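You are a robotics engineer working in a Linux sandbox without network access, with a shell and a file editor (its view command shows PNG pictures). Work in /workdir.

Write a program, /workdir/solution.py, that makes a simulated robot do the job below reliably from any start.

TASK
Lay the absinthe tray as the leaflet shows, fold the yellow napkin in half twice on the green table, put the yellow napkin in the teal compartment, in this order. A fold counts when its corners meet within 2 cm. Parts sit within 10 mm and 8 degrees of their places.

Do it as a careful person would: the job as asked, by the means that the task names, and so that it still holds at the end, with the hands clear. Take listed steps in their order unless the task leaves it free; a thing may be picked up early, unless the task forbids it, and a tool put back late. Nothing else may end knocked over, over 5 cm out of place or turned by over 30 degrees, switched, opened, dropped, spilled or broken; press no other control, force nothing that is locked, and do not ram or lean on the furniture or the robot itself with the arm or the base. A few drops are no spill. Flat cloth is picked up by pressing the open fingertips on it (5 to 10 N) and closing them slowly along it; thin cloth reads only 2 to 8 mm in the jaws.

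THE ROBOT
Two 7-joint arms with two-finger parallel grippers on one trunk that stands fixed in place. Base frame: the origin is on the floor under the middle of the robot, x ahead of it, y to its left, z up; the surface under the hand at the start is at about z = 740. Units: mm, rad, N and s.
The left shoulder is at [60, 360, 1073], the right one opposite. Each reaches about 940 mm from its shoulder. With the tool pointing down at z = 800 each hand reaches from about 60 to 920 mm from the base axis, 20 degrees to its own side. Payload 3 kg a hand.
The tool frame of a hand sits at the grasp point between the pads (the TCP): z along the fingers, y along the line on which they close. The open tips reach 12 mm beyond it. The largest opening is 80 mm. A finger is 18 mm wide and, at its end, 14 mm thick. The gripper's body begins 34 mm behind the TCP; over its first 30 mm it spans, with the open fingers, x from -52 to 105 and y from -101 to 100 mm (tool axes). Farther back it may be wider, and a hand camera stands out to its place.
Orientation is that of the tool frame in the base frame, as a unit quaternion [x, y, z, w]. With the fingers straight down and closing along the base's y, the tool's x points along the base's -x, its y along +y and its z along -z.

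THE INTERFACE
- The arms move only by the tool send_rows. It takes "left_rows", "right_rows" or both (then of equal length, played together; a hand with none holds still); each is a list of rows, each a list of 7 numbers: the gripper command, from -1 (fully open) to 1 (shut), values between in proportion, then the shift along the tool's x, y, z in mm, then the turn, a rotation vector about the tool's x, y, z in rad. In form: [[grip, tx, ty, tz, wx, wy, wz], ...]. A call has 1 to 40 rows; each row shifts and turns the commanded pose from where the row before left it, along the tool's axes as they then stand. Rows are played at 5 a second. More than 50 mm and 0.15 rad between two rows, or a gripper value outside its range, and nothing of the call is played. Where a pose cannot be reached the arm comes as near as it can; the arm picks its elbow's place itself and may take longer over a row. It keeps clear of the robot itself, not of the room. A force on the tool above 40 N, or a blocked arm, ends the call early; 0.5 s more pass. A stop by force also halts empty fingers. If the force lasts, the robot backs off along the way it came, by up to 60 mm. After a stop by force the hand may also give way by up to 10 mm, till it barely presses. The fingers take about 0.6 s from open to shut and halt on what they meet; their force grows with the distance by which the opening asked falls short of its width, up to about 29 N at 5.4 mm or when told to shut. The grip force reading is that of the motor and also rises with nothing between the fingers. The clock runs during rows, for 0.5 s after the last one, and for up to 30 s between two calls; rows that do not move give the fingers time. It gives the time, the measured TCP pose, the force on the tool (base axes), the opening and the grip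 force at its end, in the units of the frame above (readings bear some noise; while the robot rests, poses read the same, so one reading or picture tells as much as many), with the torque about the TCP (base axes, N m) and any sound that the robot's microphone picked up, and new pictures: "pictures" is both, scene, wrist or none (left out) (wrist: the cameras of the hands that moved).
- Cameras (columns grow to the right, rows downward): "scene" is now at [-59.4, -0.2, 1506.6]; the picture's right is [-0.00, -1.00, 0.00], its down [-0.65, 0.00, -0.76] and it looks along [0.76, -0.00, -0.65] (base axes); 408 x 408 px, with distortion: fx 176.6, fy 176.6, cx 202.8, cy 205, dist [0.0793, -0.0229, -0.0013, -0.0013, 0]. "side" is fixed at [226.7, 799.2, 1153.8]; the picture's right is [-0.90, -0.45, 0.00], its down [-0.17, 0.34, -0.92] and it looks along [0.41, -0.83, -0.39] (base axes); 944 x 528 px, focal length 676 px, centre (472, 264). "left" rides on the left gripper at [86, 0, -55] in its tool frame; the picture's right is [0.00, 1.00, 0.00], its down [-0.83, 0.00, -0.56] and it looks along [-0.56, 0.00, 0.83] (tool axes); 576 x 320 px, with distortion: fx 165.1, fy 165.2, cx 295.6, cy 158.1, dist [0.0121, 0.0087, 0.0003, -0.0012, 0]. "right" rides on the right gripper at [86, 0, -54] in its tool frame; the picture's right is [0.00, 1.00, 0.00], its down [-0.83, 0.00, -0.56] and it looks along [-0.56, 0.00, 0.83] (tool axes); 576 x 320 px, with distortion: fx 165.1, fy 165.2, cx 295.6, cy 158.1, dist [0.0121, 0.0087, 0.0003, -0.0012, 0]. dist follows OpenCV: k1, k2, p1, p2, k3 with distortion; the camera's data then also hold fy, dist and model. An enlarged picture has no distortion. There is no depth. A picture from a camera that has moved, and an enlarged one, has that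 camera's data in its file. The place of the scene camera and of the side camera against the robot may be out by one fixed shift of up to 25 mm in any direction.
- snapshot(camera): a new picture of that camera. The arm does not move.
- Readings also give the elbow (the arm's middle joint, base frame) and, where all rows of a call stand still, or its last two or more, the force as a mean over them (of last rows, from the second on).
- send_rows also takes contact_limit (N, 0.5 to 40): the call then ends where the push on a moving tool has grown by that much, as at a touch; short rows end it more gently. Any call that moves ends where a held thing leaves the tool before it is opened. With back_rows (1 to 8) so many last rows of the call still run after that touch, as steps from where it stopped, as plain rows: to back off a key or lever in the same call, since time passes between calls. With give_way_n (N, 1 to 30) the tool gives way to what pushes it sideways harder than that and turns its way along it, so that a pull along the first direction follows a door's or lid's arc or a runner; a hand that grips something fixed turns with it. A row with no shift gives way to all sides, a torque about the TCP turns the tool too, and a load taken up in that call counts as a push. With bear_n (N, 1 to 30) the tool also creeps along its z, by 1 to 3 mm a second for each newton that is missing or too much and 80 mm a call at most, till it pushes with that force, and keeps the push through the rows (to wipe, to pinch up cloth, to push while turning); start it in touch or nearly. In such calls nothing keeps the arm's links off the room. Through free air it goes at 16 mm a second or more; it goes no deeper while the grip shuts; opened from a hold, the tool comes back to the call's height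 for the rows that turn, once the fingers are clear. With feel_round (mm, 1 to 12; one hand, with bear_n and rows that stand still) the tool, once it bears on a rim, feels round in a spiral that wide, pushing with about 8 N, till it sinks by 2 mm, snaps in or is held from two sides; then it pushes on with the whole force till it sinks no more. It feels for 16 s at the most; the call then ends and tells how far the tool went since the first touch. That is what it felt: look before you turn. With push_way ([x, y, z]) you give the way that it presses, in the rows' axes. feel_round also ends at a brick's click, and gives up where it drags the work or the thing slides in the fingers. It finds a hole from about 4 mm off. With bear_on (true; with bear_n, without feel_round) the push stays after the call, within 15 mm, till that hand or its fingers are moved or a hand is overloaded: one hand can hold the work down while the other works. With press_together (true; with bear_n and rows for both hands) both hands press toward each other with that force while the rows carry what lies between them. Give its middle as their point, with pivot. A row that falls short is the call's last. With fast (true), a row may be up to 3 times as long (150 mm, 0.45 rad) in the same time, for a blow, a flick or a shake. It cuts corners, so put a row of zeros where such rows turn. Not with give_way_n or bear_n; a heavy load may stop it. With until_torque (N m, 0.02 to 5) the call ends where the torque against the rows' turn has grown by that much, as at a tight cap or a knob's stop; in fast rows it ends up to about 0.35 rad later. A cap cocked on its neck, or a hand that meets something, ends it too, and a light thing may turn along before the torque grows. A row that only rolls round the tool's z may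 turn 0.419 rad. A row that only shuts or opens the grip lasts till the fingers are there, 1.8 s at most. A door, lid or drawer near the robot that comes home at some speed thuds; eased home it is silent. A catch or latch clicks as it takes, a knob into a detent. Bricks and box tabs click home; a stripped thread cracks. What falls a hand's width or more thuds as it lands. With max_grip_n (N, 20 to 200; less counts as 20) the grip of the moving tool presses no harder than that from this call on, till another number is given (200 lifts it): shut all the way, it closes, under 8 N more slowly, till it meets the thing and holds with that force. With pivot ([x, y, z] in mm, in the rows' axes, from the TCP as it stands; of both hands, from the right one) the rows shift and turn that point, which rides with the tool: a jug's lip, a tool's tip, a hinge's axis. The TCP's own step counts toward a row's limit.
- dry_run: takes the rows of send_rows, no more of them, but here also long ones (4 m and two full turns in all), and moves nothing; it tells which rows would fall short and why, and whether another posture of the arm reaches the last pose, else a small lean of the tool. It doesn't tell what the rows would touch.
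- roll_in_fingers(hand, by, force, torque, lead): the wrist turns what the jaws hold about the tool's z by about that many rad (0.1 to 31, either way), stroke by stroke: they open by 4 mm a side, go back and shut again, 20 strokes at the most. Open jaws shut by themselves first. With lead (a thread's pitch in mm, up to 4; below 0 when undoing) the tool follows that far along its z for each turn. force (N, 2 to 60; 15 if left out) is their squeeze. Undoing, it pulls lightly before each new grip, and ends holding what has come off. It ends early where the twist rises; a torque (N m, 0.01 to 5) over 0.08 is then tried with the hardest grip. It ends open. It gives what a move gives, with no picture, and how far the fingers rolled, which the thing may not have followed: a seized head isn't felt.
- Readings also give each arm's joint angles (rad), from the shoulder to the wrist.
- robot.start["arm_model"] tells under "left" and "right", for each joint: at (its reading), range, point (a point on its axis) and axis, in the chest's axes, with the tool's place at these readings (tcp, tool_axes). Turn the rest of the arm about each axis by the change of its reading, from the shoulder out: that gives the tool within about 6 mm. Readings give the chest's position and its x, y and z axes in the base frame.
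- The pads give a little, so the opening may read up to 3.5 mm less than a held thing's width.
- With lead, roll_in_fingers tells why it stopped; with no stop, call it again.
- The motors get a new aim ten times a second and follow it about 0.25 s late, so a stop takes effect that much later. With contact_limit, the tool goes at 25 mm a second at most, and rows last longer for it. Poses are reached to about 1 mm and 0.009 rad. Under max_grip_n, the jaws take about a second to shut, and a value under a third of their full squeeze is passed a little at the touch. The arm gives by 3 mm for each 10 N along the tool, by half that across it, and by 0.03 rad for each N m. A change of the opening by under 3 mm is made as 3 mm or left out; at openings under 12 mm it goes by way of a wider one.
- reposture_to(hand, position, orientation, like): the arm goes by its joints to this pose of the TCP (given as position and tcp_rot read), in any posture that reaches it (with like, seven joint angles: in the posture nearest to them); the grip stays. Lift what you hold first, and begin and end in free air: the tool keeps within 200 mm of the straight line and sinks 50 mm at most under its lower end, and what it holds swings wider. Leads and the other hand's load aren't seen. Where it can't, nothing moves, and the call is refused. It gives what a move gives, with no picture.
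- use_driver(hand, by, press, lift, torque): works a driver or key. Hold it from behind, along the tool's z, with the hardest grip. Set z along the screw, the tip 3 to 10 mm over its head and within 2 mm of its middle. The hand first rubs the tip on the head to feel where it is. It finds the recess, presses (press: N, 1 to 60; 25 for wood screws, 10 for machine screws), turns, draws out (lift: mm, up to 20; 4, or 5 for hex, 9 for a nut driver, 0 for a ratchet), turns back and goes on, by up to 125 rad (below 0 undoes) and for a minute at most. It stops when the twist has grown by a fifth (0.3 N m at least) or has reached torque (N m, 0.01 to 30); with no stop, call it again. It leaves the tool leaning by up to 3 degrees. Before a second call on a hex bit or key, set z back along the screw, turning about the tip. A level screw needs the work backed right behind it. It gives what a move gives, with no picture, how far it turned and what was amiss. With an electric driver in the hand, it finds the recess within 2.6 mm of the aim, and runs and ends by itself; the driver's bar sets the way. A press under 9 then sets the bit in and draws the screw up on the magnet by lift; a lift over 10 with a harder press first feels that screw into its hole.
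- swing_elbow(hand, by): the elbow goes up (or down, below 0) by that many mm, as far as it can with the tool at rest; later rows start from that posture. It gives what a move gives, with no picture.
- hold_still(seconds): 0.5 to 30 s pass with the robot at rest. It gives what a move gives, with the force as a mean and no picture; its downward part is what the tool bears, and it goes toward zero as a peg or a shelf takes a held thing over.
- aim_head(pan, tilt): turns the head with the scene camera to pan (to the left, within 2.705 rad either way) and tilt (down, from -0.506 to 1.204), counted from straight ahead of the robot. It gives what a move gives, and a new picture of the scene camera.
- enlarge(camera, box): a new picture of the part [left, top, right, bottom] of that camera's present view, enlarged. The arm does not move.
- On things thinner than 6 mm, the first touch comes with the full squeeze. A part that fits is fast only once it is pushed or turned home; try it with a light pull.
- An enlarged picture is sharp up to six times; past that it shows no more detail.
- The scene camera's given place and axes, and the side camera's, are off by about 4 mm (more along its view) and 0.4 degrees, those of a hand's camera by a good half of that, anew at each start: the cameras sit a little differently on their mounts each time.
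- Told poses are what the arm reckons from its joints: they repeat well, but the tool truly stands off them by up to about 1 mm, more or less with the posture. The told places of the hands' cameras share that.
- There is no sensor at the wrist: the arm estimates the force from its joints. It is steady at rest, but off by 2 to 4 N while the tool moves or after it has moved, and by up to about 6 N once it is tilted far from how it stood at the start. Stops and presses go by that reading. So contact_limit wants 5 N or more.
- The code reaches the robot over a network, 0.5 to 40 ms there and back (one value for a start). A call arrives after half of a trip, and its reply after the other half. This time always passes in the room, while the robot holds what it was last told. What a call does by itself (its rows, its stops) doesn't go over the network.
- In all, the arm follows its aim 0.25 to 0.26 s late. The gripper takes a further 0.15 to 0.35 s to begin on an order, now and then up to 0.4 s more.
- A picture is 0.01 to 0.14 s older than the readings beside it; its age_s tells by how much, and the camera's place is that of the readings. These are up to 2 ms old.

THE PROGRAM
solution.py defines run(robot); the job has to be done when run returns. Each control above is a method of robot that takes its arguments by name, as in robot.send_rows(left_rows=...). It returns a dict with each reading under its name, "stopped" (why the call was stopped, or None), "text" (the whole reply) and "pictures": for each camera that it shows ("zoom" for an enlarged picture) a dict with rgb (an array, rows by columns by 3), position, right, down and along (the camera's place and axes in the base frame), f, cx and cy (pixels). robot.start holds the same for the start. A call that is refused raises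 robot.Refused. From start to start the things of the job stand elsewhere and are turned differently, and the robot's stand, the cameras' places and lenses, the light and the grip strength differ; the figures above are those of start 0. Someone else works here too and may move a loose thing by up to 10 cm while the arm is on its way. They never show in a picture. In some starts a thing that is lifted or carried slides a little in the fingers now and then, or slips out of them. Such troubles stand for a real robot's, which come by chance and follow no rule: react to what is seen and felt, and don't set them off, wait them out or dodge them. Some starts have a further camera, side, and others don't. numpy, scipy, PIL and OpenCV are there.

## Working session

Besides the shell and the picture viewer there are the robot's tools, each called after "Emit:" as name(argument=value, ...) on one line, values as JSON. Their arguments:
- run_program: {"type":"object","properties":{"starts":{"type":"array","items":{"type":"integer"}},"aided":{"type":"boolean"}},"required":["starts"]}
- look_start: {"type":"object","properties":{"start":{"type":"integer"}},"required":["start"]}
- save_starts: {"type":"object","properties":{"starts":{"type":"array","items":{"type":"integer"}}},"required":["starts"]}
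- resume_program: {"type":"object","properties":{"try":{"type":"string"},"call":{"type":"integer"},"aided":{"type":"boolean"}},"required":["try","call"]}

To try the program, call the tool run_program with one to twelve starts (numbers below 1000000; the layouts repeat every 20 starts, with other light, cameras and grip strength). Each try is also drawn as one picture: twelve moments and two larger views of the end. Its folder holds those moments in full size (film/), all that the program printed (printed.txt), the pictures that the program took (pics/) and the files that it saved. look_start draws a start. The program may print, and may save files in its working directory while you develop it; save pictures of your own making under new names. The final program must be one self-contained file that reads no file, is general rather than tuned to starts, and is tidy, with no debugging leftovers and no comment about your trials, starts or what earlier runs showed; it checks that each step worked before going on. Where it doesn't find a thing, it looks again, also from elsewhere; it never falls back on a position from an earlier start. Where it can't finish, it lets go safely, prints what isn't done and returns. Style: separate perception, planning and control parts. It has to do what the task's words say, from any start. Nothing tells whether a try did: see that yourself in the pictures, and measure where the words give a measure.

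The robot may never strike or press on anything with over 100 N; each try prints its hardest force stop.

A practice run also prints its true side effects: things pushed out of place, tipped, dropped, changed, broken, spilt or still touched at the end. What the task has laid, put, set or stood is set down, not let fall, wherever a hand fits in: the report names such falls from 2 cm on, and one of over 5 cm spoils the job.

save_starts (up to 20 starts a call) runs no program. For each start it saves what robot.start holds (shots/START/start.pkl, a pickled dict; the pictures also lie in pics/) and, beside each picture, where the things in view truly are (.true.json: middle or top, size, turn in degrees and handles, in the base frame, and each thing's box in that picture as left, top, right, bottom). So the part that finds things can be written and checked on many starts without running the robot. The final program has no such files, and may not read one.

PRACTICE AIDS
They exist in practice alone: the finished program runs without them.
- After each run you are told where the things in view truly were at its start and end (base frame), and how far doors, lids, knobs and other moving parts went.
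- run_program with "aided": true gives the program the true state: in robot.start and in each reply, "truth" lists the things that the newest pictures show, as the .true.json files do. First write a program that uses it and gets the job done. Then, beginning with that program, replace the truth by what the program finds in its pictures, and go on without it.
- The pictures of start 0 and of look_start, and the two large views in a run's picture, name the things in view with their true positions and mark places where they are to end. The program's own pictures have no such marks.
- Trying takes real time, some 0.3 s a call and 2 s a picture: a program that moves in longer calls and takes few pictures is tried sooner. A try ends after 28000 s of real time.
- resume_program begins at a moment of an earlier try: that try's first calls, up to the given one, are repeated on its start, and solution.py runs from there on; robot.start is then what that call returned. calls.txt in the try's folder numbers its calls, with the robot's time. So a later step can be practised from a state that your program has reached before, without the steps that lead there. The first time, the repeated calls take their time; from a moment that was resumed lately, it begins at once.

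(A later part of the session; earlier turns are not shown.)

```bash
cd /workdir; cut -c1-200 runs/065_start420/log.txt; echo; echo ======; cut -c1-200 runs/065_start425/log.txt | head -120
```

```text
  rec table fit 0.91 err [-1.6,0.,0.,0.] cpu 0.95
  rec leaflet fit 0.82 err [3.3,-1.6,0.,0.1] cpu 1.07
  rec tray fit 0.82 err [2.4,0.,0.,0.] cpu 2.67
  rec rest fit 0.88 err [2.3,-1.1,0.,-0.4] cpu 1.19
  rec saucer fit 0.89 err [1.9,-0.8,0.,0.] cpu 0.55
  rec carafe fit 0.61 err [1.5,-1.,0.,-0.] cpu 0.54
  rec spoon fit 0.73 err [1.3,-0.9,0.,-1.1] cpu 1.85
  rec cube fit 0.53 err [0.7,-0.6,0.,0.7] cpu 0.96
  rec glass fit 0.45 err [2.4,-0.1,0.,-0.] cpu 0.99
PLAN carafe left cost 0.1 spot [670.4,-60.,741.,-1.9] yaw 0 pitch 0 rel roll 0 spin 30 cpu 0.2
  see carafe 1 35 fit 0.81 err [0.7,-0.,0.,-0.] moved 1
  see carafe 1 35 fit 0.72 err [1.9,0.,0.,-0.] moved 1
PLAN carafe right cost 0.0 spot None yaw 71 pitch 0 rel roll 0 spin 150 cpu 0.1
  see carafe 1 35 fit 0.70 err [0.4,-0.7,1.,-0.] moved 2
  see carafe 1 35 fit 0.62 err [0.4,-0.2,1.,-0.] moved 0
  stays tray best 0.52 [-0.,-0.8,0.,0.7] open 27.00
  see tray 1 6 fit 0.57 err [-0.1,-1.,0.,0.7] moved 3
  see carafe 1 14 fit 0.54 err [0.4,-0.7,0.,-0.] moved 0
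LAID carafe misfit 0.22 true [-1.4,1.5,0.,0.] t 86.20
PLAN saucer right cost 6.1 spot None yaw 90 pitch 0 rel roll 36 spin 120 cpu 0.2
  see saucer 1 35 fit 0.96 err [0.4,0.6,0.,0.] moved 2
  see saucer 1 35 fit 0.82 err [0.5,0.7,0.,0.] moved 0
  STOP right stopped in row 4 (right hand): the force on the tool changed by as muc [-0.7,0.1,1.5] [503.3,222.8,762.6,1.6,-0.,0.4] [1.1,0.9,-0.1,1.5,-0.4,0.5,-0.2] []
  stays tray best 0.40 [-0.3,-1.4,0.,0.4] open 3.10
  see saucer 1 14 fit 0.86 err [0.9,-0.4,0.,0.] moved 5
LAID saucer misfit 0.94 true [-5.1,-1.8,0.,-0.] t 116.70
PLAN glass left cost 0.0 spot [560.4,210.,740.,-1.9] yaw -60 pitch 0 rel roll 0 spin 45 cpu 0.2
  see glass 1 35 fit 0.51 err [1.3,-0.,0.,-0.] moved 1
  see glass 1 35 fit 0.45 err [1.1,0.,0.,-0.] moved 0
PLAN glass right cost 0.0 spot None yaw 87 pitch 0 rel roll 0 spin 150 cpu 0.1
  see glass 1 35 fit 0.47 err [1.2,0.8,0.,-0.] moved 1
  see glass 1 35 fit 0.43 err [1.2,0.5,0.,-0.] moved 0
  stays saucer best 0.75 [0.9,-0.2,0.,0.] open 70.90
  see glass 1 14 fit 0.42 err [-0.1,-0.7,0.,-0.] moved 0
LAID glass misfit 0.09 true [-3.3,-1.1,0.,-0.] t 191.90
PLAN spoon right cost 5.3 spot None yaw 180 pitch -20 rel roll 0 spin 0 cpu 0.0
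  see spoon 1 35 fit 0.64 err [0.2,-0.,0.,-0.4] moved 1
  see spoon 1 35 fit 0.62 err [-0.6,0.2,0.,-0.3] moved 1
  stays glass best 0.20 [0.6,-0.,0.,-0.] open 9.40
  see spoon 1 14 fit 0.39 err [1.,0.6,0.,-0.3] moved 1
LAID spoon misfit 0.12 true [-0.1,-1.3,0.,1.] t 222.20
PLAN cube right cost 5.1 spot None yaw -8 pitch 10 rel roll 0 spin 180 cpu 0.0
  see cube 1 35 fit 0.73 err [1.,-0.5,0.,0.] moved 0
  see cube 1 35 fit 0.68 err [1.1,-0.,0.,0.] moved 0
  stays spoon best 0.32 [1.5,-0.2,0.,-1.7] open 15.10
  see cube 1 4 fit 0.63 err [0.4,0.,0.,-0.2] moved 0
LAID cube misfit 0.10 true [-0.4,-0.1,0.,1.] t 249.80
NAP sides err [[1.7,-2.1],[2.,1.8],[-0.8,2.6],[-0.4,-3.1]]
LANE F 368.37 [612.4,-20.] cpu 0.2
  STOP left None [-0.4,0.7,-4.2] [551.6,135.8,780.2,-1.6,0.,-0.] [0.3,0.5,0.1,2.2,-0.2,0.4,-1.] []
NAP pinch 2.20 2.20
NAP strip -43.10 [[-3,152],[2,146],[0,-155],[-3,-150]]
NAP pinch 3.60 2.50
  STOP left stopped in row 8 (left hand): the force on the tool changed by as much [5.9,-5.8,0.1] [503.6,52.3,931.4,-0.7,0.3,0.] [0.6,0.1,-0.,2.4,0.1,0.3,-0.2] []
  STOP right stopped in row 8 (left hand): the force on the tool changed by as much [-6.7,6.3,-0.7] [600.5,-36.2,930.6,2.4,0.3,0.] [0.2,0.5,0.3,1.8,0.2,1.,-2.] []
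LANE F 368.37 [606.4,100.] cpu 0.2
NAP tips S 11.1 [[6,4],[0,-1],[-2,-4],[-4,1]] seen 6.0 n 7 x-F 120
NAP folded S 12.2 [[6,4],[1,0],[-2,-5],[-4,1]]
NAP tips S 12.2 [[6,4],[1,0],[-2,-5],[-4,1]] seen 13.3 n 3 x-F 118
NAP tips S 12.1 [[6,4],[1,-1],[-2,-5],[-5,1]] seen 12.0 n 3 x-F -6
NAP tips S 12.1 [[6,4],[1,0],[-3,-4],[-4,1]] seen 11.4 n 3 x-F -20
NAP over S 11.2 [[6,4],[0,0],[-1,-4],[-5,1]] hang 37 Ferr -0.21
NAP clamp True 3.20 lean 32 F [1.8,1.8,3.3]
NAP end S 17.6 [[8,8],[-1,2],[-3,-5],[-4,-4]] True centre [0.3,3.7,4.] t 422.40

======
  rec table fit 0.90 err [-4.2,0.,0.,0.] cpu 1.02
  rec leaflet fit 0.82 err [2.6,-1.4,0.,0.2] cpu 1.10
  rec tray fit 0.86 err [-2.,-1.2,0.,-0.6] cpu 2.68
  rec rest fit 0.88 err [0.5,0.4,0.,0.1] cpu 1.20
  rec saucer fit 0.95 err [1.2,1.5,0.,0.] cpu 0.55
  rec carafe fit 0.69 err [0.4,0.8,0.,0.] cpu 0.54
  rec spoon fit 0.73 err [1.,1.1,0.,-0.5] cpu 1.85
  rec cube fit 0.57 err [-0.,1.,0.,-0.3] cpu 0.97
  rec glass fit 0.51 err [0.9,2.4,0.,-0.] cpu 0.79
PLAN carafe left cost 0.0 spot [477.8,-180.,740.,-0.3] yaw -45 pitch 0 rel roll 0 spin 285 cpu 0.2
  see carafe 1 35 fit 0.80 err [0.7,0.6,0.,0.] moved 0
  see carafe 1 35 fit 0.78 err [0.6,0.2,0.,0.] moved 0
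PLAN carafe right cost 0.0 spot None yaw 72 pitch 0 rel roll 0 spin 75 cpu 0.1
  STOP left None [2.4,-0.1,5.1] [382.4,539.9,1055.1,-0.,-0.,-0.] [0.,-0.6,-0.5,2.6,-0.3,1.1,-0.2] []
  see carafe 1 35 fit 0.74 err [0.2,-0.1,0.,0.] moved 1
  see carafe 1 35 fit 0.69 err [0.5,0.,0.,0.] moved 0
  stays tray best 0.60 [-1.1,0.,0.,-0.9] open 27.40
  MISS tray 1 6 fit 0.53 err [-1.2,1.6,0.,-1.5] moved 3
  see carafe 1 14 fit 0.64 err [0.,-0.4,0.,0.] moved 1
LAID carafe misfit 0.21 true [-1.3,-2.8,0.,-0.] t 87.80
PLAN saucer right cost 4.6 spot None yaw 105 pitch 0 rel roll 36 spin 45 cpu 0.2
  see saucer 1 35 fit 0.97 err [0.8,0.3,0.,0.] moved 1
  see saucer 1 35 fit 0.82 err [0.1,0.1,0.,0.] moved 1
  STOP right stopped in row 4 (right hand): the force on the tool changed by as muc [-0.2,0.3,1.6] [453.2,249.8,762.7,1.8,0.,0.4] [1.,0.9,-0.,1.6,-0.6,0.4,-0.3] []
  stays tray best 0.40 [-2.4,-0.3,0.,-0.6] open 3.30
  see saucer 1 14 fit 0.86 err [-0.2,0.1,0.,0.] moved 5
  see saucer 2 14 fit 0.91 err [-0.3,0.2,0.,0.] moved 5
  see saucer 3 14 fit 0.93 err [-0.2,0.2,0.,0.] moved 5
OFF saucer misfit 1.08 true [4.7,-3.6,0.,-0.] t 128.50
PLAN saucer right cost 2.9 spot None yaw -18 pitch 0 rel roll 36 spin 45 cpu 0.2
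  see saucer 1 35 fit 0.92 err [-0.3,0.1,0.,0.] moved 0
  see saucer 1 35 fit 0.81 err [-0.7,0.8,0.,0.] moved 1
  see saucer 1 14 fit 0.80 err [-0.8,0.9,0.,0.] moved 0
LAID saucer misfit 0.90 true [4.7,-3.6,0.,-0.] t 133.80
PLAN glass left cost 2.1 spot None yaw -30 pitch 20 rel roll 0 spin 300 cpu 0.0
  see glass 1 35 fit 0.42 err [0.1,1.2,0.,-0.] moved 1
  see glass 1 35 fit 0.37 err [0.4,0.4,0.,-0.] moved 1
  STOP left stopped in row 3 (left hand): the held thing left the tool; the comman [0.2,0.,-0.2] [518.3,469.2,887.8,-0.5,0.3,-0.] [0.2,0.1,-0.4,2.6,0.9,0.3,-1.5] []
PRINT Looking again: the glass is not in the fingers
  STOP left stopped in row 7 (left hand): the force on the tool changed by as much [0.6,-0.4,98.3] [518.9,468.8,860.3,-0.5,0.3,-0.] [0.2,0.2,-0.3,2.5,1.1,0.3,-1.7] []
  see table 8 12 fit 0.90 err [-4.7,-0.,0.,0.] moved 8
  rec table fit 0.90 err [-4.7,-0.,0.,0.] cpu 0.99
  see leaflet 8 12 fit 0.85 err [2.6,-0.8,0.,0.3] moved 1
  rec leaflet fit 0.85 err [2.6,-0.8,0.,0.3] cpu 0.36
  see tray 8 12 fit 0.80 err [0.4,-1.8,0.,-0.4] moved 2
  rec tray fit 0.80 err [0.4,-1.8,0.,-0.4] cpu 0.32
  see rest 8 12 fit 0.89 err [0.5,0.7,0.,-0.] moved 0
  rec rest fit 0.89 err [0.5,0.7,0.,-0.] cpu 0.08
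  see spoon 8 12 fit 0.75 err [0.8,1.5,0.,-0.6] moved 0
  rec spoon fit 0.75 err [0.8,1.5,0.,-0.6] cpu 0.08
  see cube 8 12 fit 0.56 err [-0.1,1.2,0.,0.4] moved 0
  rec cube fit 0.56 err [-0.1,1.2,0.,0.4] cpu 0.07
  see glass 8 12 fit 0.52 err [1.,1.9,0.,-0.] moved 2
  rec glass fit 0.52 err [1.,1.9,0.,-0.] cpu 0.09
PLAN glass left cost 2.1 spot None yaw -30 pitch 20 rel roll 0 spin 300 cpu 0.0
  see glass 1 35 fit 0.42 err [0.4,0.7,0.,-0.] moved 1
  see glass 1 35 fit 0.38 err [0.6,0.1,0.,-0.] moved 1
  STOP left stopped in row 6 (left hand): the held thing left the tool; the comman [-65.6,599.8,-7.3] [533.9,330.8,896.7,-0.7,0.3,-0.] [0.1,0.1,0.,2.6,0.8,0.3,-1.3] []
PRINT Looking again: stopped in row 6 (left hand): the held thing left the tool; the commanded pose is now the measured one
  see table 8 12 fit 0.91 err [-2.6,0.,0.,0.] moved 9
  rec table fit 0.91 err [-2.6,0.,0.,0.] cpu 0.98
  see leaflet 8 12 fit 0.85 err [2.3,-0.9,0.,0.3] moved 0
  rec leaflet fit 0.85 err [2.3,-0.9,0.,0.3] cpu 0.36
  see tray 8 12 fit 0.80 err [-0.6,-1.1,0.,-1.2] moved 1
  rec tray fit 0.80 err [-0.6,-1.1,0.,-1.2] cpu 0.31
  see rest 8 12 fit 0.72 err [-0.,1.3,0.,0.1] moved 1
  rec rest fit 0.72 err [-0.,1.3,0.,0.1] cpu 0.08
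  see spoon 8 12 fit 0.63 err [2.7,2.8,9.,1.6] moved 10
  rec spoon fit 0.63 err [2.7,2.8,9.,1.6] cpu 0.08
  see cube 8 12 fit 0.52 err [0.2,1.6,0.,-0.8] moved 1
  rec cube fit 0.52 err [0.2,1.6,0.,-0.8] cpu 0.07
  MISS glass 8 12 fit 0.04 err [-16.1,88.6,-2.,-0.] moved 16
  rec glass fit 0.23 err [-8.7,10.1,-2.,-0.] cpu 0.95
PLAN glass left cost 2.1 spot None yaw -45 pitch 20 rel roll 0 spin 300 cpu 0.1
  see glass 1 35 fit 0.25 err [0.6,-2.8,-2.,-0.] moved 16
PLAN glass left cost 2.1 spot None yaw -45 pitch 20 rel roll 0 spin 300 cpu 0.1
  MISS glass 1 35 fit 0.19 err [-1.3,-2.5,-2.,-0.] moved 2
PRINT Looking again: the glass is not where it was
  see table 8 12 fit 0.86 err [-4.1,0.,0.,0.] moved 13
  rec table fit 0.86 err [-4.1,0.,0.,0.] cpu 0.96
  see leaflet 8 12 fit 0.80 err [2.8,-0.7,0.,0.2] moved 1
  rec leaflet fit 0.80 err [2.8,-0.7,0.,0.2] cpu 0.36
  see tray 8 12 fit 0.81 err [-0.5,-0.7,0.,-1.2] moved 0
  rec tray fit 0.81 err [-0.5,-0.7,0.,-1.2] cpu 0.31
  see rest 8 12 fit 0.75 err [0.7,1.,0.,0.] moved 1
  rec rest fit 0.75 err [0.7,1.,0.,0.] cpu 0.08
  see spoon 8 12 fit 0.62 err [3.,2.5,9.,1.9] moved 0
  rec spoon fit 0.62 err [3.,2.5,9.,1.9] cpu 0.08
  see cube 8 12 fit 0.58 err [0.2,1.6,0.,-0.1] moved 0
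  rec cube fit 0.58 err [0.2,1.6,0.,-0.1] cpu 0.07
  see glass 8 12 fit 0.22 err [-8.3,11.4,-2.,-0.] moved 17
  rec glass fit 0.22 err [-8.3,11.4,-2.,-0.] cpu 0.08
PLAN glass left cost 2.1 spot None yaw -45 pitch 20 rel roll 0 spin 300 cpu 0.1
  see glass 1 35 fit 0.23 err [0.5,-3.3,-2.,-0.] moved 17
PLAN glass left cost 2.1 spot None yaw -45 pitch 20 rel roll 0 spin 300 cpu 0.0
  MISS glass 1 35 fit 0.19 err [-1.3,-2.1,-2.,-0.] moved 2
PRINT Looking again: the glass is not where it was
  see table 8 12 fit 0.87 err [-5.9,0.,0.,0.] moved 8
  rec table fit 0.87 err [-5.9,0.,0.,0.] cpu 0.96
  see leaflet 8 12 fit 0.79 err [2.5,0.4,0.,0.3] moved 1
  rec leaflet fit 0.79 err [2.5,0.4,0.,0.3] cpu 0.36
  see tray 8 12 fit 0.77 err [-0.1,-0.8,0.,-1.2] moved 0
  rec tray fit 0.77 err [-0.1,-0.8,0.,-1.2] cpu 0.33
  see rest 8 12 fit 0.78 err [0.5,1.,0.,0.1] moved 0
  rec rest fit 0.78 err [0.5,1.,0.,0.1] cpu 0.08
  see spoon 8 12 fit 0.60 err [2.9,2.9,9.,1.6] moved 0
  rec spoon fit 0.60 err [2.9,2.9,9.,1.6] cpu 0.08
  see cube 8 12 fit 0.58 err [-0.,2.,0.,0.9] moved 0
  rec cube fit 0.58 err [-0.,2.,0.,0.9] cpu 0.07
  see glass 8 12 fit 0.29 err [-7.6,11.9,-2.,-0.] moved 17
  rec glass fit 0.29 err [-7.6,11.9,-2.,-0.] cpu 0.09
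PLAN glass left cost 2.1 spot None yaw -45 pitch 20 rel roll 0 spin 300 cpu 0.1
  see glass 1 35 fit 0.25 err [0.5,-3.3,-2.,-0.] moved 17
PLAN glass left cost 2.1 spot None yaw -45 pitch 20 rel roll 0 spin 300 cpu 0.1
  MISS glass 1 35 fit 0.19 err [-1.2,-2.1,-2.,-0.] moved 2
PRINT Looking again: the glass is not where it was
  see table 8 12 fit 0.96 err [-3.1,0.,0.,0.] moved 13
  rec table fit 0.96 err [-3.1,0.,0.,0.] cpu 0.92
  see leaflet 8 12 fit 0.88 err [2.5,-0.9,0.,0.3] moved 1
  rec leaflet fit 0.88 err [2.5,-0.9,0.,0.3] cpu 0.35
```

View /workdir/runs/065_start420/film.png

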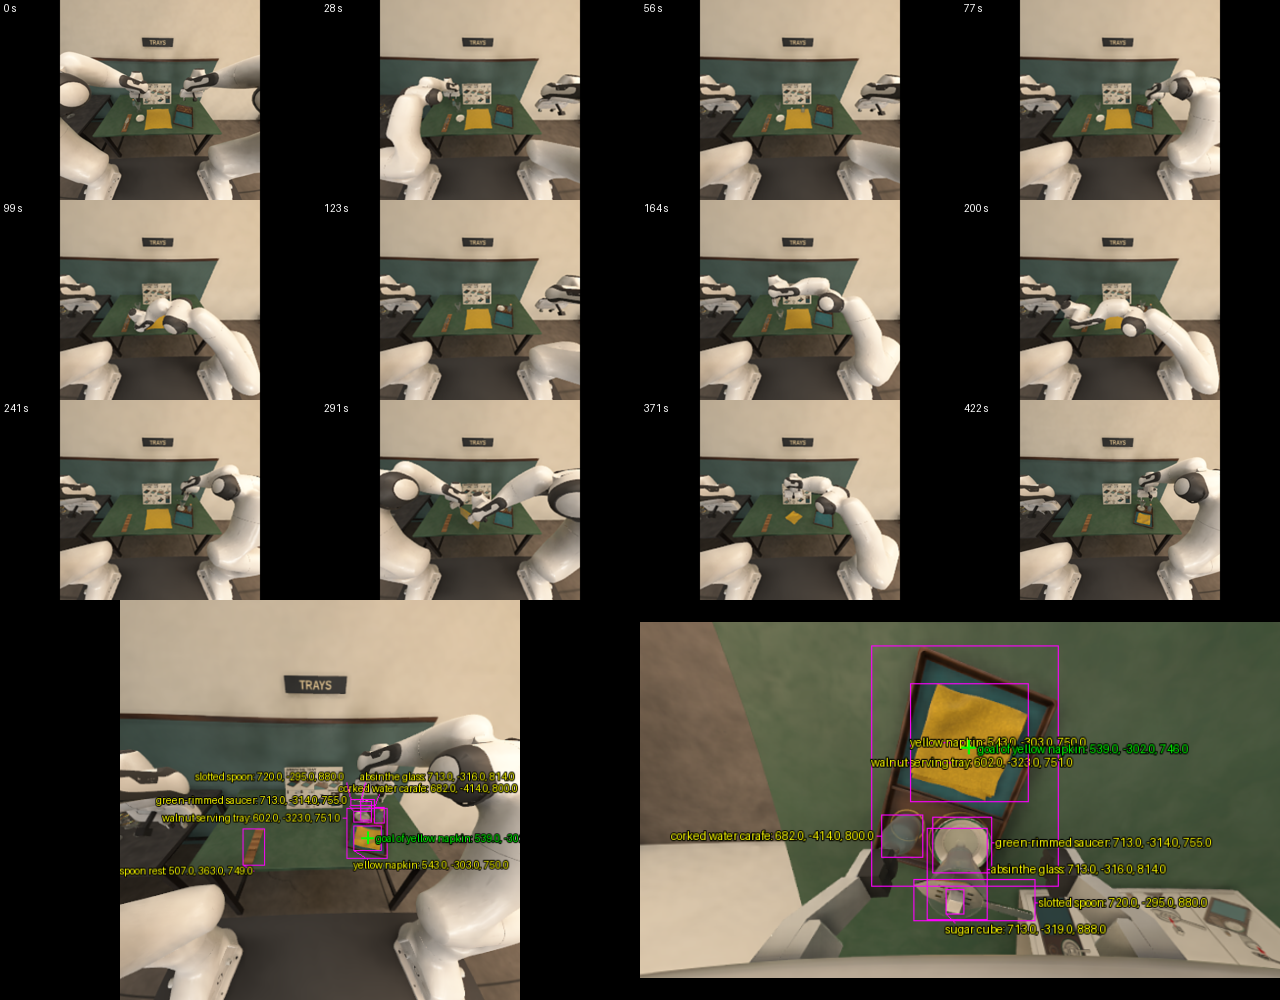

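```bash
cd /workdir; for s in 421 422 423 424; do echo == $s; grep -v -E '^  (see|rec|stays)' runs/065_start$s/log.txt | cut -c1-190; done
```

```text
== 421
PLAN carafe left cost 0.0 spot [561.6,-90.,741.,-2.9] yaw -30 pitch 0 rel roll 0 spin 75 cpu 0.3
PLAN carafe right cost 0.0 spot None yaw 72 pitch 0 rel roll 0 spin 195 cpu 0.1
LAID carafe misfit 0.06 true [1.4,-0.6,0.,-0.] t 87.10
PLAN saucer right cost 5.8 spot None yaw 45 pitch 0 rel roll -36 spin 225 cpu 0.2
  STOP right stopped in row 4 (right hand): the force on the tool changed by as muc [0.5,-0.3,1.8] [505.9,215.2,762.9,0.8,-0.,-0.4] [0.6,1.,0.3,1.4,0.2,0.8,-0.1] []
  STOP right stopped in row 5 (right hand): the held thing left the tool; the comma [-0.3,-0.2,-29.] [505.6,215.,804.,0.8,-0.,-0.4] [0.6,0.9,0.3,1.4,0.2,0.8,-0.1] []
PRINT Looking again: stopped in row 5 (right hand): the held thing left the tool; the commanded pose is now the measured one
PLAN saucer right cost 5.8 spot None yaw 45 pitch 0 rel roll -36 spin 225 cpu 0.2
  STOP right stopped in row 4 (right hand): the held thing left the tool; the comma [-0.6,-0.2,-35.5] [505.8,216.5,795.9,0.8,-0.,-0.4] [0.5,1.,0.4,1.4,0.,0.8,-0.] []
  STOP right stopped in row 12 (right hand): the force on the tool changed by as mu [-0.1,0.5,1.6] [507.3,215.,786.1,0.8,0.,-0.6] [0.5,1.,0.3,1.4,0.5,0.9,-0.4] []
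PRINT Looking again: stopped in row 4 (right hand): the held thing left the tool; the commanded pose is now the measured one
PLAN saucer right cost 5.8 spot None yaw 45 pitch 0 rel roll -36 spin 225 cpu 0.2
  STOP right stopped in row 4 (right hand): the force on the tool changed by as muc [0.6,-0.5,2.] [508.2,215.5,763.1,0.8,-0.,-0.4] [0.7,1.,0.2,1.4,0.3,0.8,-0.2] []
LAID saucer misfit 0.22 true [1.1,-0.6,0.,-0.] t 209.70
PLAN glass right cost 2.1 spot None yaw 75 pitch 20 rel roll 0 spin 210 cpu 0.1
LAID glass misfit 0.18 true [0.9,-1.5,0.,-0.] t 243.50
PLAN spoon left cost 2.7 spot [520.1,30.,741.,0.] yaw -15 pitch 0 rel roll 0 spin 0 cpu 1.2
PLAN spoon right cost 1.8 spot None yaw -180 pitch 0 rel roll 0 spin 0 cpu 0.1
LAID spoon misfit 0.19 true [0.9,-0.3,0.,-0.] t 309.00
PLAN cube left cost 2.1 spot [575.2,180.,740.,-2.9] yaw -36 pitch 0 rel roll 0 spin 90 cpu 0.2
PLAN cube right cost 3.6 spot None yaw 101 pitch 0 rel roll 0 spin 180 cpu 0.0
LAID cube misfit 0.22 true [0.1,-0.4,0.,-1.] t 370.50
NAP sides err [[0.4,-2.9],[0.4,1.6],[-3.7,0.7],[-2.,-2.5]]
LANE F 318.89 [522.9,-40.] cpu 0.2
NAP pinch 2.20 2.20
NAP strip -42.82 [[-1,154],[6,146],[0,-154],[-2,-149]]
  STOP left None [-0.8,0.7,-3.9] [432.2,46.4,779.8,-0.8,0.3,-0.] [0.7,0.4,0.1,2.5,0.2,-0.1,-0.2] []
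  STOP right stopped in row 11 (right hand): the held thing left the tool; the comm [0.5,0.2,0.3] [524.5,-38.8,756.1,2.4,0.3,0.] [0.6,0.6,-0.,2.1,0.5,0.6,-2.2] []
NAP pinch 3.40 4.10
  STOP left stopped in row 10 (right hand): the force on the tool changed by as mu [4.3,-4.,0.2] [414.9,35.5,930.3,-0.7,0.3,0.] [0.9,-0.,-0.1,2.6,-0.,0.3,0.] []
  STOP right stopped in row 10 (right hand): the force on the tool changed by as mu [-3.8,3.7,-0.7] [515.5,-57.6,929.4,2.4,0.3,0.] [0.6,0.2,-0.,2.2,0.3,0.9,-2.1] []
LANE F 318.89 [556.9,80.] cpu 0.2
NAP tips S 13.0 [[5,8],[0,-4],[-1,-3],[-4,-1]] seen 11.1 n 3 x-F 83
NAP tips S 9.8 [[4,6],[0,-4],[-1,-3],[-3,1]] seen 9.6 n 3 x-F 82
NAP folded S 10.2 [[4,6],[0,-3],[-2,-3],[-3,0]]
NAP tips S 10.2 [[4,6],[0,-3],[-2,-3],[-3,0]] seen 10.0 n 3 x-F 81
NAP tips S 9.2 [[3,6],[0,-3],[-1,-2],[-3,0]] seen 10.6 n 3 x-F -34
NAP tips S 10.2 [[4,6],[0,-3],[-1,-3],[-3,0]] seen 9.1 n 4 x-F -49
NAP over S 10.2 [[4,6],[0,-4],[-1,-2],[-3,0]] hang 34 Ferr -1.29
NAP clamp True 6.50 lean 32 F [0.7,-0.6,4.1]
NAP end S 11.0 [[0,7],[0,-4],[0,-3],[0,-1]] False centre [-9.6,15.9,3.] t 565.00
PRINT Not done: putting the napkin in the teal compartment (the napkin is not seen lying within the compartment)
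== 422
PLAN carafe left cost 0.6 spot None yaw -30 pitch 10 rel roll 0 spin 165 cpu 0.1
LAID carafe misfit 0.38 true [1.8,0.3,0.,-0.] t 51.00
PLAN saucer right cost 5.4 spot None yaw 90 pitch 0 rel roll 36 spin 60 cpu 0.3
  STOP right stopped in row 4 (right hand): the force on the tool changed by as muc [-0.1,0.3,1.3] [505.1,294.8,762.4,1.6,-0.,0.4] [1.,1.1,0.1,1.1,-0.6,0.7,-0.2] []
  STOP right stopped in row 9 (right hand): the held thing left the tool; the comma [64.9,423.4,5.8] [570.3,69.9,831.3,1.9,0.,0.4] [0.7,0.6,-0.,2.,-0.8,0.2,-0.4] []
PRINT Looking again: stopped in row 9 (right hand): the held thing left the tool; the commanded pose is now the measured one
  MISS saucer 8 12 fit 0.01 err [-39.2,175.3,-1.,0.] moved 9
PLAN saucer left cost 5.4 spot None yaw -60 pitch 0 rel roll -36 spin 180 cpu 0.2
  STOP left stopped in row 4 (left hand): the force on the tool changed by as much [0.8,0.2,2.7] [550.1,101.4,763.8,-1.,-0.,-0.4] [0.5,0.6,-0.,2.2,-1.1,0.4,0.4] []
LAID saucer misfit 0.33 true [-0.2,-0.2,0.,0.] t 135.40
PLAN glass left cost 0.6 spot None yaw -45 pitch 10 rel roll 0 spin 195 cpu 0.2
LAID glass misfit 0.15 true [-0.2,-0.2,0.,0.] t 171.30
PLAN spoon left cost 9.6 spot None yaw 175 pitch 28 rel roll 0 spin 0 cpu 0.0
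  STOP left stopped in row 10 (left hand): the held thing left the tool; the comma [17.8,579.4,-87.2] [551.,215.,834.4,-2.7,0.5,0.] [-0.2,0.5,0.4,2.1,0.1,1.,-2.5] []
PRINT Looking again: stopped in row 10 (left hand): the held thing left the tool; the commanded pose is now the measured one
  MISS spoon 8 12 fit -0.04 err [19.5,196.1,18.,-27.3] moved 14
PLAN spoon right cost 3.2 spot None yaw -157 pitch -10 rel roll 0 spin 0 cpu 0.1
LAID spoon misfit 0.37 true [0.8,-1.2,0.,0.] t 254.10
PLAN cube left cost 4.2 spot None yaw -85 pitch 10 rel roll 0 spin 180 cpu 0.0
LAID cube misfit 0.03 true [1.6,-2.4,0.,0.] t 287.40
NAP sides err [[2.,-2.8],[0.5,2.3],[-2.9,1.1],[-0.5,-2.5]]
LANE F 414.32 [618.3,20.] cpu 0.2
  STOP left None [-1.8,0.7,-5.1] [599.7,186.,778.6,-1.5,-0.,-0.] [0.3,0.6,-0.,2.1,-0.,0.5,-1.2] []
  STOP right None [-1.4,-0.8,-4.5] [613.1,-73.5,779.2,1.6,0.,-0.] [0.3,0.7,0.2,1.9,-0.2,0.6,-1.] []
NAP pinch 2.40 2.40
NAP strip -43.44 [[-1,153],[6,146],[0,-154],[-2,-151]]
NAP pinch 3.60 3.20
  STOP left stopped in row 10 (left hand): the force on the tool changed by as muc [4.9,-4.7,0.7] [508.4,95.7,931.2,-0.8,0.3,0.] [0.8,0.1,-0.3,2.5,0.2,0.3,-0.4] []
  STOP right stopped in row 10 (left hand): the force on the tool changed by as muc [-4.9,5.3,-0.9] [607.2,2.9,929.7,2.4,0.3,-0.] [0.5,0.5,0.1,1.7,0.2,1.,-2.] []
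LANE F 414.32 [612.3,120.] cpu 0.1
NAP tips S 12.1 [[6,5],[1,-3],[-3,-3],[-4,1]] seen 11.9 n 3 x-F 52
NAP tips S 21.2 [[6,-4],[2,-11],[-4,5],[-5,9]] seen 38.9 n 7 x-F 51
NAP tips S 23.3 [[6,-5],[1,-12],[-4,7],[-4,10]] seen 34.9 n 5 x-F 51
NAP tips S 18.7 [[8,-1],[2,-10],[-4,4],[-5,7]] seen 43.8 n 10 x-F 54
NAP tips S 21.9 [[8,-4],[1,-11],[-4,6],[-5,10]] seen 38.0 n 6 x-F 51
NAP tips S 12.8 [[4,0],[2,-6],[-3,0],[-3,6]] seen 39.0 n 9 x-F 51
NAP tips S 8.1 [[4,2],[1,-2],[-1,-1],[-4,2]] seen 21.7 n 4 x-F 50
NAP tips S 8.5 [[4,-1],[1,-2],[-1,0],[-3,4]] seen 41.1 n 8 x-F 50
NAP folded S 8.5 [[4,-1],[1,-2],[-1,0],[-3,4]]
NAP tips S 8.5 [[4,-1],[1,-2],[-1,0],[-3,4]] seen 48.0 n 11 x-F 50
NAP tips S 8.8 [[4,-1],[1,-3],[-2,0],[-3,4]] seen 33.0 n 3 x-F -28
NAP tips S 9.1 [[4,-1],[0,-3],[-1,0],[-3,3]] seen 22.0 n 3 x-F -44
NAP over S 8.2 [[4,0],[0,-3],[-1,0],[-3,3]] hang 35 Ferr -1.44
NAP clamp True 4.80 lean 32 F [3.1,-2.3,3.6]
NAP end S 13.6 [[1,3],[-1,-1],[0,-1],[0,-1]] True centre [10.8,6.2,3.] t 533.50
== 423
PLAN carafe left cost 2.1 spot None yaw -75 pitch 20 rel roll 0 spin 180 cpu 0.2
LAID carafe misfit 0.74 true [-4.2,1.9,0.,0.] t 57.10
PLAN saucer right cost 4.7 spot None yaw 105 pitch 0 rel roll 36 spin 45 cpu 0.3
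  STOP right None [4.1,-0.1,1.2] [404.7,229.7,883.2,1.8,0.,0.4] [0.6,0.6,0.5,1.8,-1.,0.7,-0.1] []
  STOP right stopped in row 4 (right hand): the force on the tool changed by as muc [-0.5,-0.3,1.6] [400.7,228.8,762.7,1.8,-0.,0.4] [1.2,0.8,-0.2,1.8,-0.5,0.3,-0.2] []
  STOP right stopped in row 4 (right hand): the held thing left the tool; the comma [0.6,0.3,-34.9] [401.2,229.2,797.7,1.8,-0.,0.4] [1.2,0.7,-0.1,1.8,-0.5,0.4,-0.3] []
PRINT Looking again: stopped in row 4 (right hand): the held thing left the tool; the commanded pose is now the measured one
PLAN saucer right cost 4.7 spot None yaw 105 pitch 0 rel roll 36 spin 45 cpu 0.3
  STOP right stopped in row 4 (right hand): the force on the tool changed by as muc [0.4,0.1,1.9] [401.,228.6,763.,1.8,0.,0.4] [1.2,0.8,-0.2,1.8,-0.6,0.3,-0.2] []
LAID saucer misfit 0.65 true [-0.,-5.4,0.,-0.] t 148.20
PLAN glass right cost 2.1 spot None yaw 45 pitch 20 rel roll 0 spin 300 cpu 0.2
LAID glass misfit 0.10 true [-1.6,-3.1,0.,-0.] t 185.60
PLAN spoon left cost 2.8 spot [568.2,60.,741.,0.] yaw 4 pitch 0 rel roll 0 spin 0 cpu 1.7
PLAN spoon right cost 1.9 spot None yaw -180 pitch 0 rel roll 0 spin 0 cpu 0.1
LAID spoon misfit 0.24 true [-2.6,-2.6,0.,0.] t 256.80
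PLAN cube right cost 5.7 spot None yaw 89 pitch 20 rel roll 0 spin 270 cpu 0.0
LAID cube misfit 0.18 true [-1.8,-4.1,0.,-1.] t 291.00
NAP sides err [[1.7,-1.6],[2.1,0.3],[-1.,0.9],[-0.4,-2.]]
LANE F 367.07 [571.1,-20.] cpu 0.2
NAP pinch 2.10 2.10
NAP strip -43.39 [[-1,152],[5,144],[1,-153],[-2,-151]]
NAP pinch 5.00 1.90
NAP strip -40.47 [[-1,142],[3,135],[0,-141],[-1,-140]]
NAP pinch 4.40 2.30
  STOP left stopped in row 12 (right hand): the force on the tool changed by as mu [2.7,-2.1,-0.5] [454.4,51.1,929.3,-0.7,0.3,-0.] [1.1,0.,-0.4,2.6,0.1,0.3,-0.1] []
  STOP right stopped in row 12 (right hand): the force on the tool changed by as mu [-2.4,2.6,-0.1] [563.9,-41.3,930.6,2.4,0.3,0.] [0.4,0.4,0.1,2.,0.3,0.9,-2.1] []
LANE F 367.07 [565.1,60.] cpu 0.2
NAP tips S 44.7 [[7,-8],[-3,-23],[-5,9],[1,22]] seen 15.3 n 3 x-F 77
NAP tips S 30.2 [[9,2],[-4,-16],[-5,-1],[0,14]] seen 17.6 n 6 x-F 75
NAP tips S 40.4 [[8,-13],[-3,-18],[-6,8],[0,22]] seen 18.2 n 3 x-F 75
NAP tips S 37.5 [[7,-10],[-2,-16],[-5,5],[1,21]] seen 17.7 n 4 x-F 78
NAP tips S 38.9 [[6,-13],[-1,-16],[-5,7],[0,22]] seen 16.8 n 3 x-F 76
NAP tips S 38.2 [[6,-14],[-1,-16],[-5,7],[0,22]] seen 17.0 n 3 x-F 78
NAP tips S 38.2 [[8,-7],[-1,-18],[-6,5],[-1,20]] seen 17.4 n 4 x-F 77
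NAP tips S 37.5 [[8,-12],[-2,-16],[-5,7],[0,21]] seen 17.0 n 3 x-F 78
NAP folded S 38.2 [[7,-13],[-1,-16],[-5,8],[-1,22]]
NAP tips S 38.2 [[7,-13],[-1,-16],[-5,8],[-1,22]] seen 0.0 n 2 x-F 75
NAP tips S 39.4 [[8,-14],[-1,-17],[-6,8],[-1,23]] seen 0.2 n 2 x-F 4
NAP tips S 39.7 [[8,-13],[-1,-17],[-6,9],[-1,22]] seen 17.2 n 4 x-F -24
NAP tips S 39.2 [[8,-14],[-1,-17],[-6,8],[-1,22]] seen 18.1 n 5 x-F -30
NAP over S 39.2 [[8,-14],[-1,-17],[-6,8],[-1,22]] hang 33 Ferr 0.33
NAP clamp False 80.00 lean 16 F [0.3,-0.6,-0.4]
NAP folded S 36.8 [[6,-9],[-6,-14],[-2,3],[2,19]]
NAP tips S 36.8 [[6,-9],[-6,-14],[-2,3],[2,19]] seen 2.5 n 3 x-F -71
NAP tips S 36.6 [[6,-9],[-7,-13],[-2,3],[2,19]] seen 1.0 n 2 x-F -71
NAP tips S 36.5 [[6,-8],[-5,-13],[-2,2],[1,19]] seen 3.0 n 3 x-F -74
NAP tips S 37.3 [[6,-8],[-6,-13],[-2,3],[3,18]] seen 2.5 n 3 x-F -74
NAP over S 37.4 [[6,-8],[-6,-13],[-2,2],[2,19]] hang 33 Ferr 0.29
NAP clamp True 6.50 lean 32 F [1.4,-1.1,3.5]
NAP end S 63.5 [[42,0],[-18,-20],[-11,2],[-12,18]] True centre [-29.3,-8.,11.] t 634.20
== 424
PLAN carafe left cost 0.9 spot [655.3,-60.,741.,-1.8] yaw -15 pitch 0 rel roll 0 spin 30 cpu 0.3
PLAN carafe right cost 0.0 spot None yaw 76 pitch 0 rel roll 0 spin 135 cpu 0.1
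  STOP left None [1.8,0.,3.8] [381.8,540.,1053.8,-0.,-0.,-0.] [-0.3,-0.6,-0.2,2.6,-0.1,1.,-0.4] []
  STOP right stopped in row 3 (right hand): the held thing left the tool; the comma [-0.2,-0.6,0.4] [653.3,-60.2,863.1,1.3,-0.,0.] [0.3,0.6,0.2,1.8,-0.1,0.8,-0.8] []
PRINT Looking again: stopped in row 3 (right hand): the held thing left the tool; the commanded pose is now the measured one
PLAN carafe right cost 0.0 spot None yaw 76 pitch 0 rel roll 0 spin 135 cpu 0.1
  STOP right stopped in row 8 (right hand): the force on the tool changed by as muc [-0.,-0.2,0.1] [738.4,-449.5,838.1,0.5,0.,-0.] [-0.,0.7,-0.1,1.7,0.1,0.8,-0.7] []
LAID carafe misfit 0.68 true [-2.2,-2.5,0.,0.] t 122.30
PLAN saucer right cost 1.5 spot None yaw 90 pitch 0 rel roll 36 spin 120 cpu 0.3
LAID saucer misfit 0.99 true [-4.3,-6.5,0.,-0.] t 155.60
PLAN glass left cost 0.0 spot [545.5,210.,740.,-1.8] yaw -45 pitch 0 rel roll 0 spin 45 cpu 0.2
PLAN glass right cost 0.0 spot None yaw 92 pitch 0 rel roll 0 spin 150 cpu 0.1
LAID glass misfit 0.08 true [-3.9,-4.3,0.,-0.] t 228.40
PLAN spoon left cost 2.8 spot [584.6,60.,741.,0.] yaw -3 pitch 0 rel roll 0 spin 0 cpu 2.0
  STOP left stopped in row 8 (left hand): the force on the tool changed by as much [-0.2,0.3,-0.7] [544.4,60.3,753.3,-0.,-0.,0.] [0.4,0.6,0.1,2.1,-0.2,0.4,0.7] []
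PLAN spoon right cost 1.8 spot None yaw -180 pitch 0 rel roll 0 spin 0 cpu 0.1
LAID spoon misfit 0.15 true [-3.3,-4.3,0.,1.] t 290.20
PLAN cube right cost 12.0 spot None yaw 82 pitch 28 rel roll 0 spin 180 cpu 0.0
LAID cube misfit 0.61 true [-7.2,-3.1,0.,1.] t 318.50
NAP sides err [[2.,-0.8],[0.3,1.4],[-3.7,0.9],[-0.3,-1.6]]
LANE F 413.48 [617.5,-40.] cpu 0.2
NAP pinch 2.40 2.00
NAP strip -42.57 [[-1,154],[6,147],[0,-154],[-1,-149]]
NAP pinch 3.40 2.70
  STOP left stopped in row 7 (right hand): the force on the tool changed by as muc [5.7,-5.2,0.1] [507.6,32.8,930.3,-0.7,0.3,-0.] [0.9,0.1,-0.3,2.4,0.2,0.4,-0.2] []
  STOP right stopped in row 7 (right hand): the force on the tool changed by as muc [-5.8,5.2,-0.4] [605.4,-55.9,930.3,2.4,0.3,0.] [0.4,0.4,0.1,1.8,0.2,1.,-2.1] []
LANE F 413.48 [611.5,60.] cpu 0.1
NAP tips S 12.4 [[7,2],[2,-4],[-4,0],[-5,1]] seen 11.4 n 3 x-F 79
NAP tips S 12.7 [[8,1],[0,2],[-4,-4],[-4,1]] seen 2.0 n 2 x-F 78
NAP folded S 13.0 [[8,1],[0,2],[-4,-4],[-5,1]]
NAP tips S 13.0 [[8,1],[0,2],[-4,-4],[-5,1]] seen 1.8 n 2 x-F 76
NAP tips S 12.4 [[8,1],[0,2],[-4,-3],[-4,0]] seen 4.0 n 3 x-F -2
NAP tips S 13.5 [[8,1],[0,2],[-4,-4],[-4,1]] seen 4.3 n 5 x-F -25
NAP over S 13.3 [[8,2],[0,1],[-4,-3],[-4,0]] hang 41 Ferr -1.29
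NAP clamp True 6.10 lean 32 F [3.3,-0.4,1.1]
NAP end S 14.6 [[8,6],[-2,1],[-2,-4],[-4,-3]] True centre [10.4,16.,3.] t 512.90
```

View /workdir/runs/065_start423/film.png

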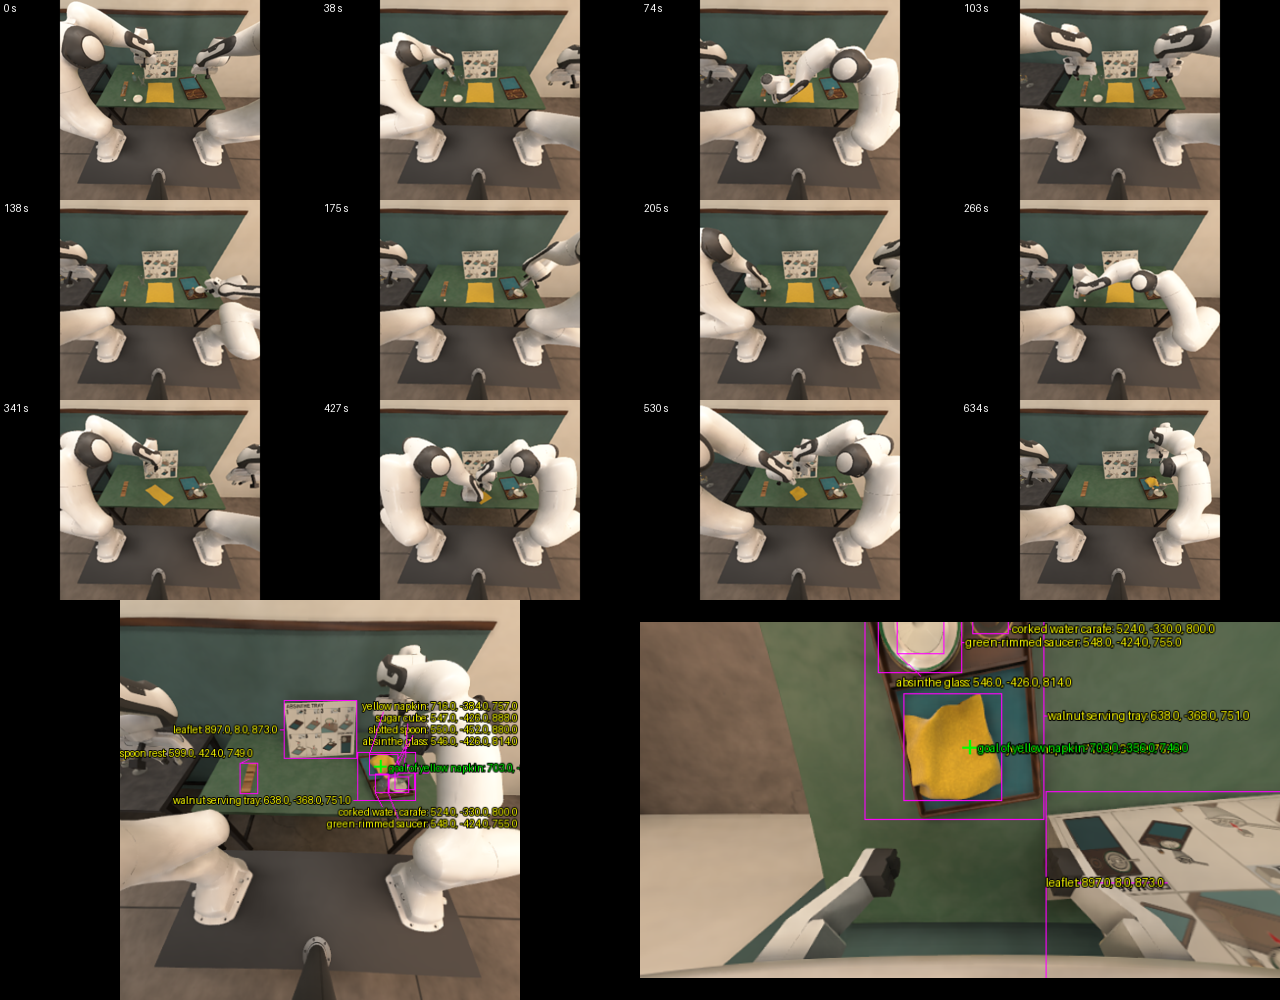

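```bash
cd /workdir; cat dev/pk.py; ls runs/065_start422/v | xargs; python3 dev/pk.py 4 400 'runs/065_start422/v/*tips*'
```

```text
import pickle,glob,cv2,numpy as np
def load(f):
    d=pickle.load(open(f,'rb')); d['pic']['rgb']=cv2.imdecode(d['pic']['rgb'],1); d['file']=f; return d
def sheet(ims,cols=3,w=None,out='/tmp/m.png',labels=None):
    ims=[np.ascontiguousarray(i if i.ndim==3 else np.dstack([i]*3)).astype('u1') for i in ims]
    if w: ims=[cv2.resize(i,(w,int(i.shape[0]*w/i.shape[1])),interpolation=cv2.INTER_AREA if w<i.shape[1] else cv2.INTER_CUBIC) for i in ims]
    H=max(i.shape[0] for i in ims); W=max(i.shape[1] for i in ims); rows=-(-len(ims)//cols); S=np.zeros((H*rows,W*cols,3),'u1')
    for k,i in enumerate(ims):
        if labels: i=i.copy(); cv2.putText(i,str(labels[k]),(3,13),0,.42,(255,0,255),1)
        S[k//cols*H:k//cols*H+i.shape[0],k%cols*W:k%cols*W+i.shape[1]]=i
    cv2.imwrite(out,S[...,::-1])
if __name__=='__main__':
    import sys
    fs=[f for p in sys.argv[3:] for f in sorted(glob.glob(p))]
    sheet([load(f)['pic']['rgb'] for f in fs],int(sys.argv[1]),int(sys.argv[2]),labels=[f.split('start')[-1].replace('/v/',' ')[:-4] for f in fs])
000_survey.pkl 001_survey.pkl 002_survey.pkl 003_survey.pkl 004_survey.pkl 005_survey.pkl 006_survey.pkl 007_survey.pkl 008_find_carafe.pkl 009_find_carafe.pkl 010_hover_tray.pkl 011_find_carafe.pkl 012_find_saucer.pkl 013_find_saucer.pkl 014_survey.pkl 015_survey.pkl 016_survey.pkl 017_survey.pkl 018_survey.pkl 019_survey.pkl 020_survey.pkl 021_survey.pkl 022_find_saucer.pkl 023_find_saucer.pkl 024_hover_tray.pkl 025_find_saucer.pkl 026_find_glass.pkl 027_find_glass.pkl 028_hover_saucer.pkl 029_find_glass.pkl 030_find_spoon.pkl 031_find_spoon.pkl 032_survey.pkl 033_survey.pkl 034_survey.pkl 035_survey.pkl 036_survey.pkl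 037_survey.pkl 038_survey.pkl 039_survey.pkl 040_find_spoon.pkl 041_find_spoon.pkl 042_hover_glass.pkl 043_find_spoon.pkl 044_find_cube.pkl 045_find_cube.pkl 046_hover_spoon.pkl 047_find_cube.pkl 048_flat.pkl 049_side.pkl 050_side.pkl 051_strip.pkl 052_tips.pkl 053_tips.pkl 054_tips.pkl 055_tips.pkl 056_tips.pkl 057_tips.pkl 058_tips.pkl 059_tips.pkl 060_folded.pkl 061_tips.pkl 062_tips.pkl 063_tips.pkl 064_over.pkl 065_end.pkl
```

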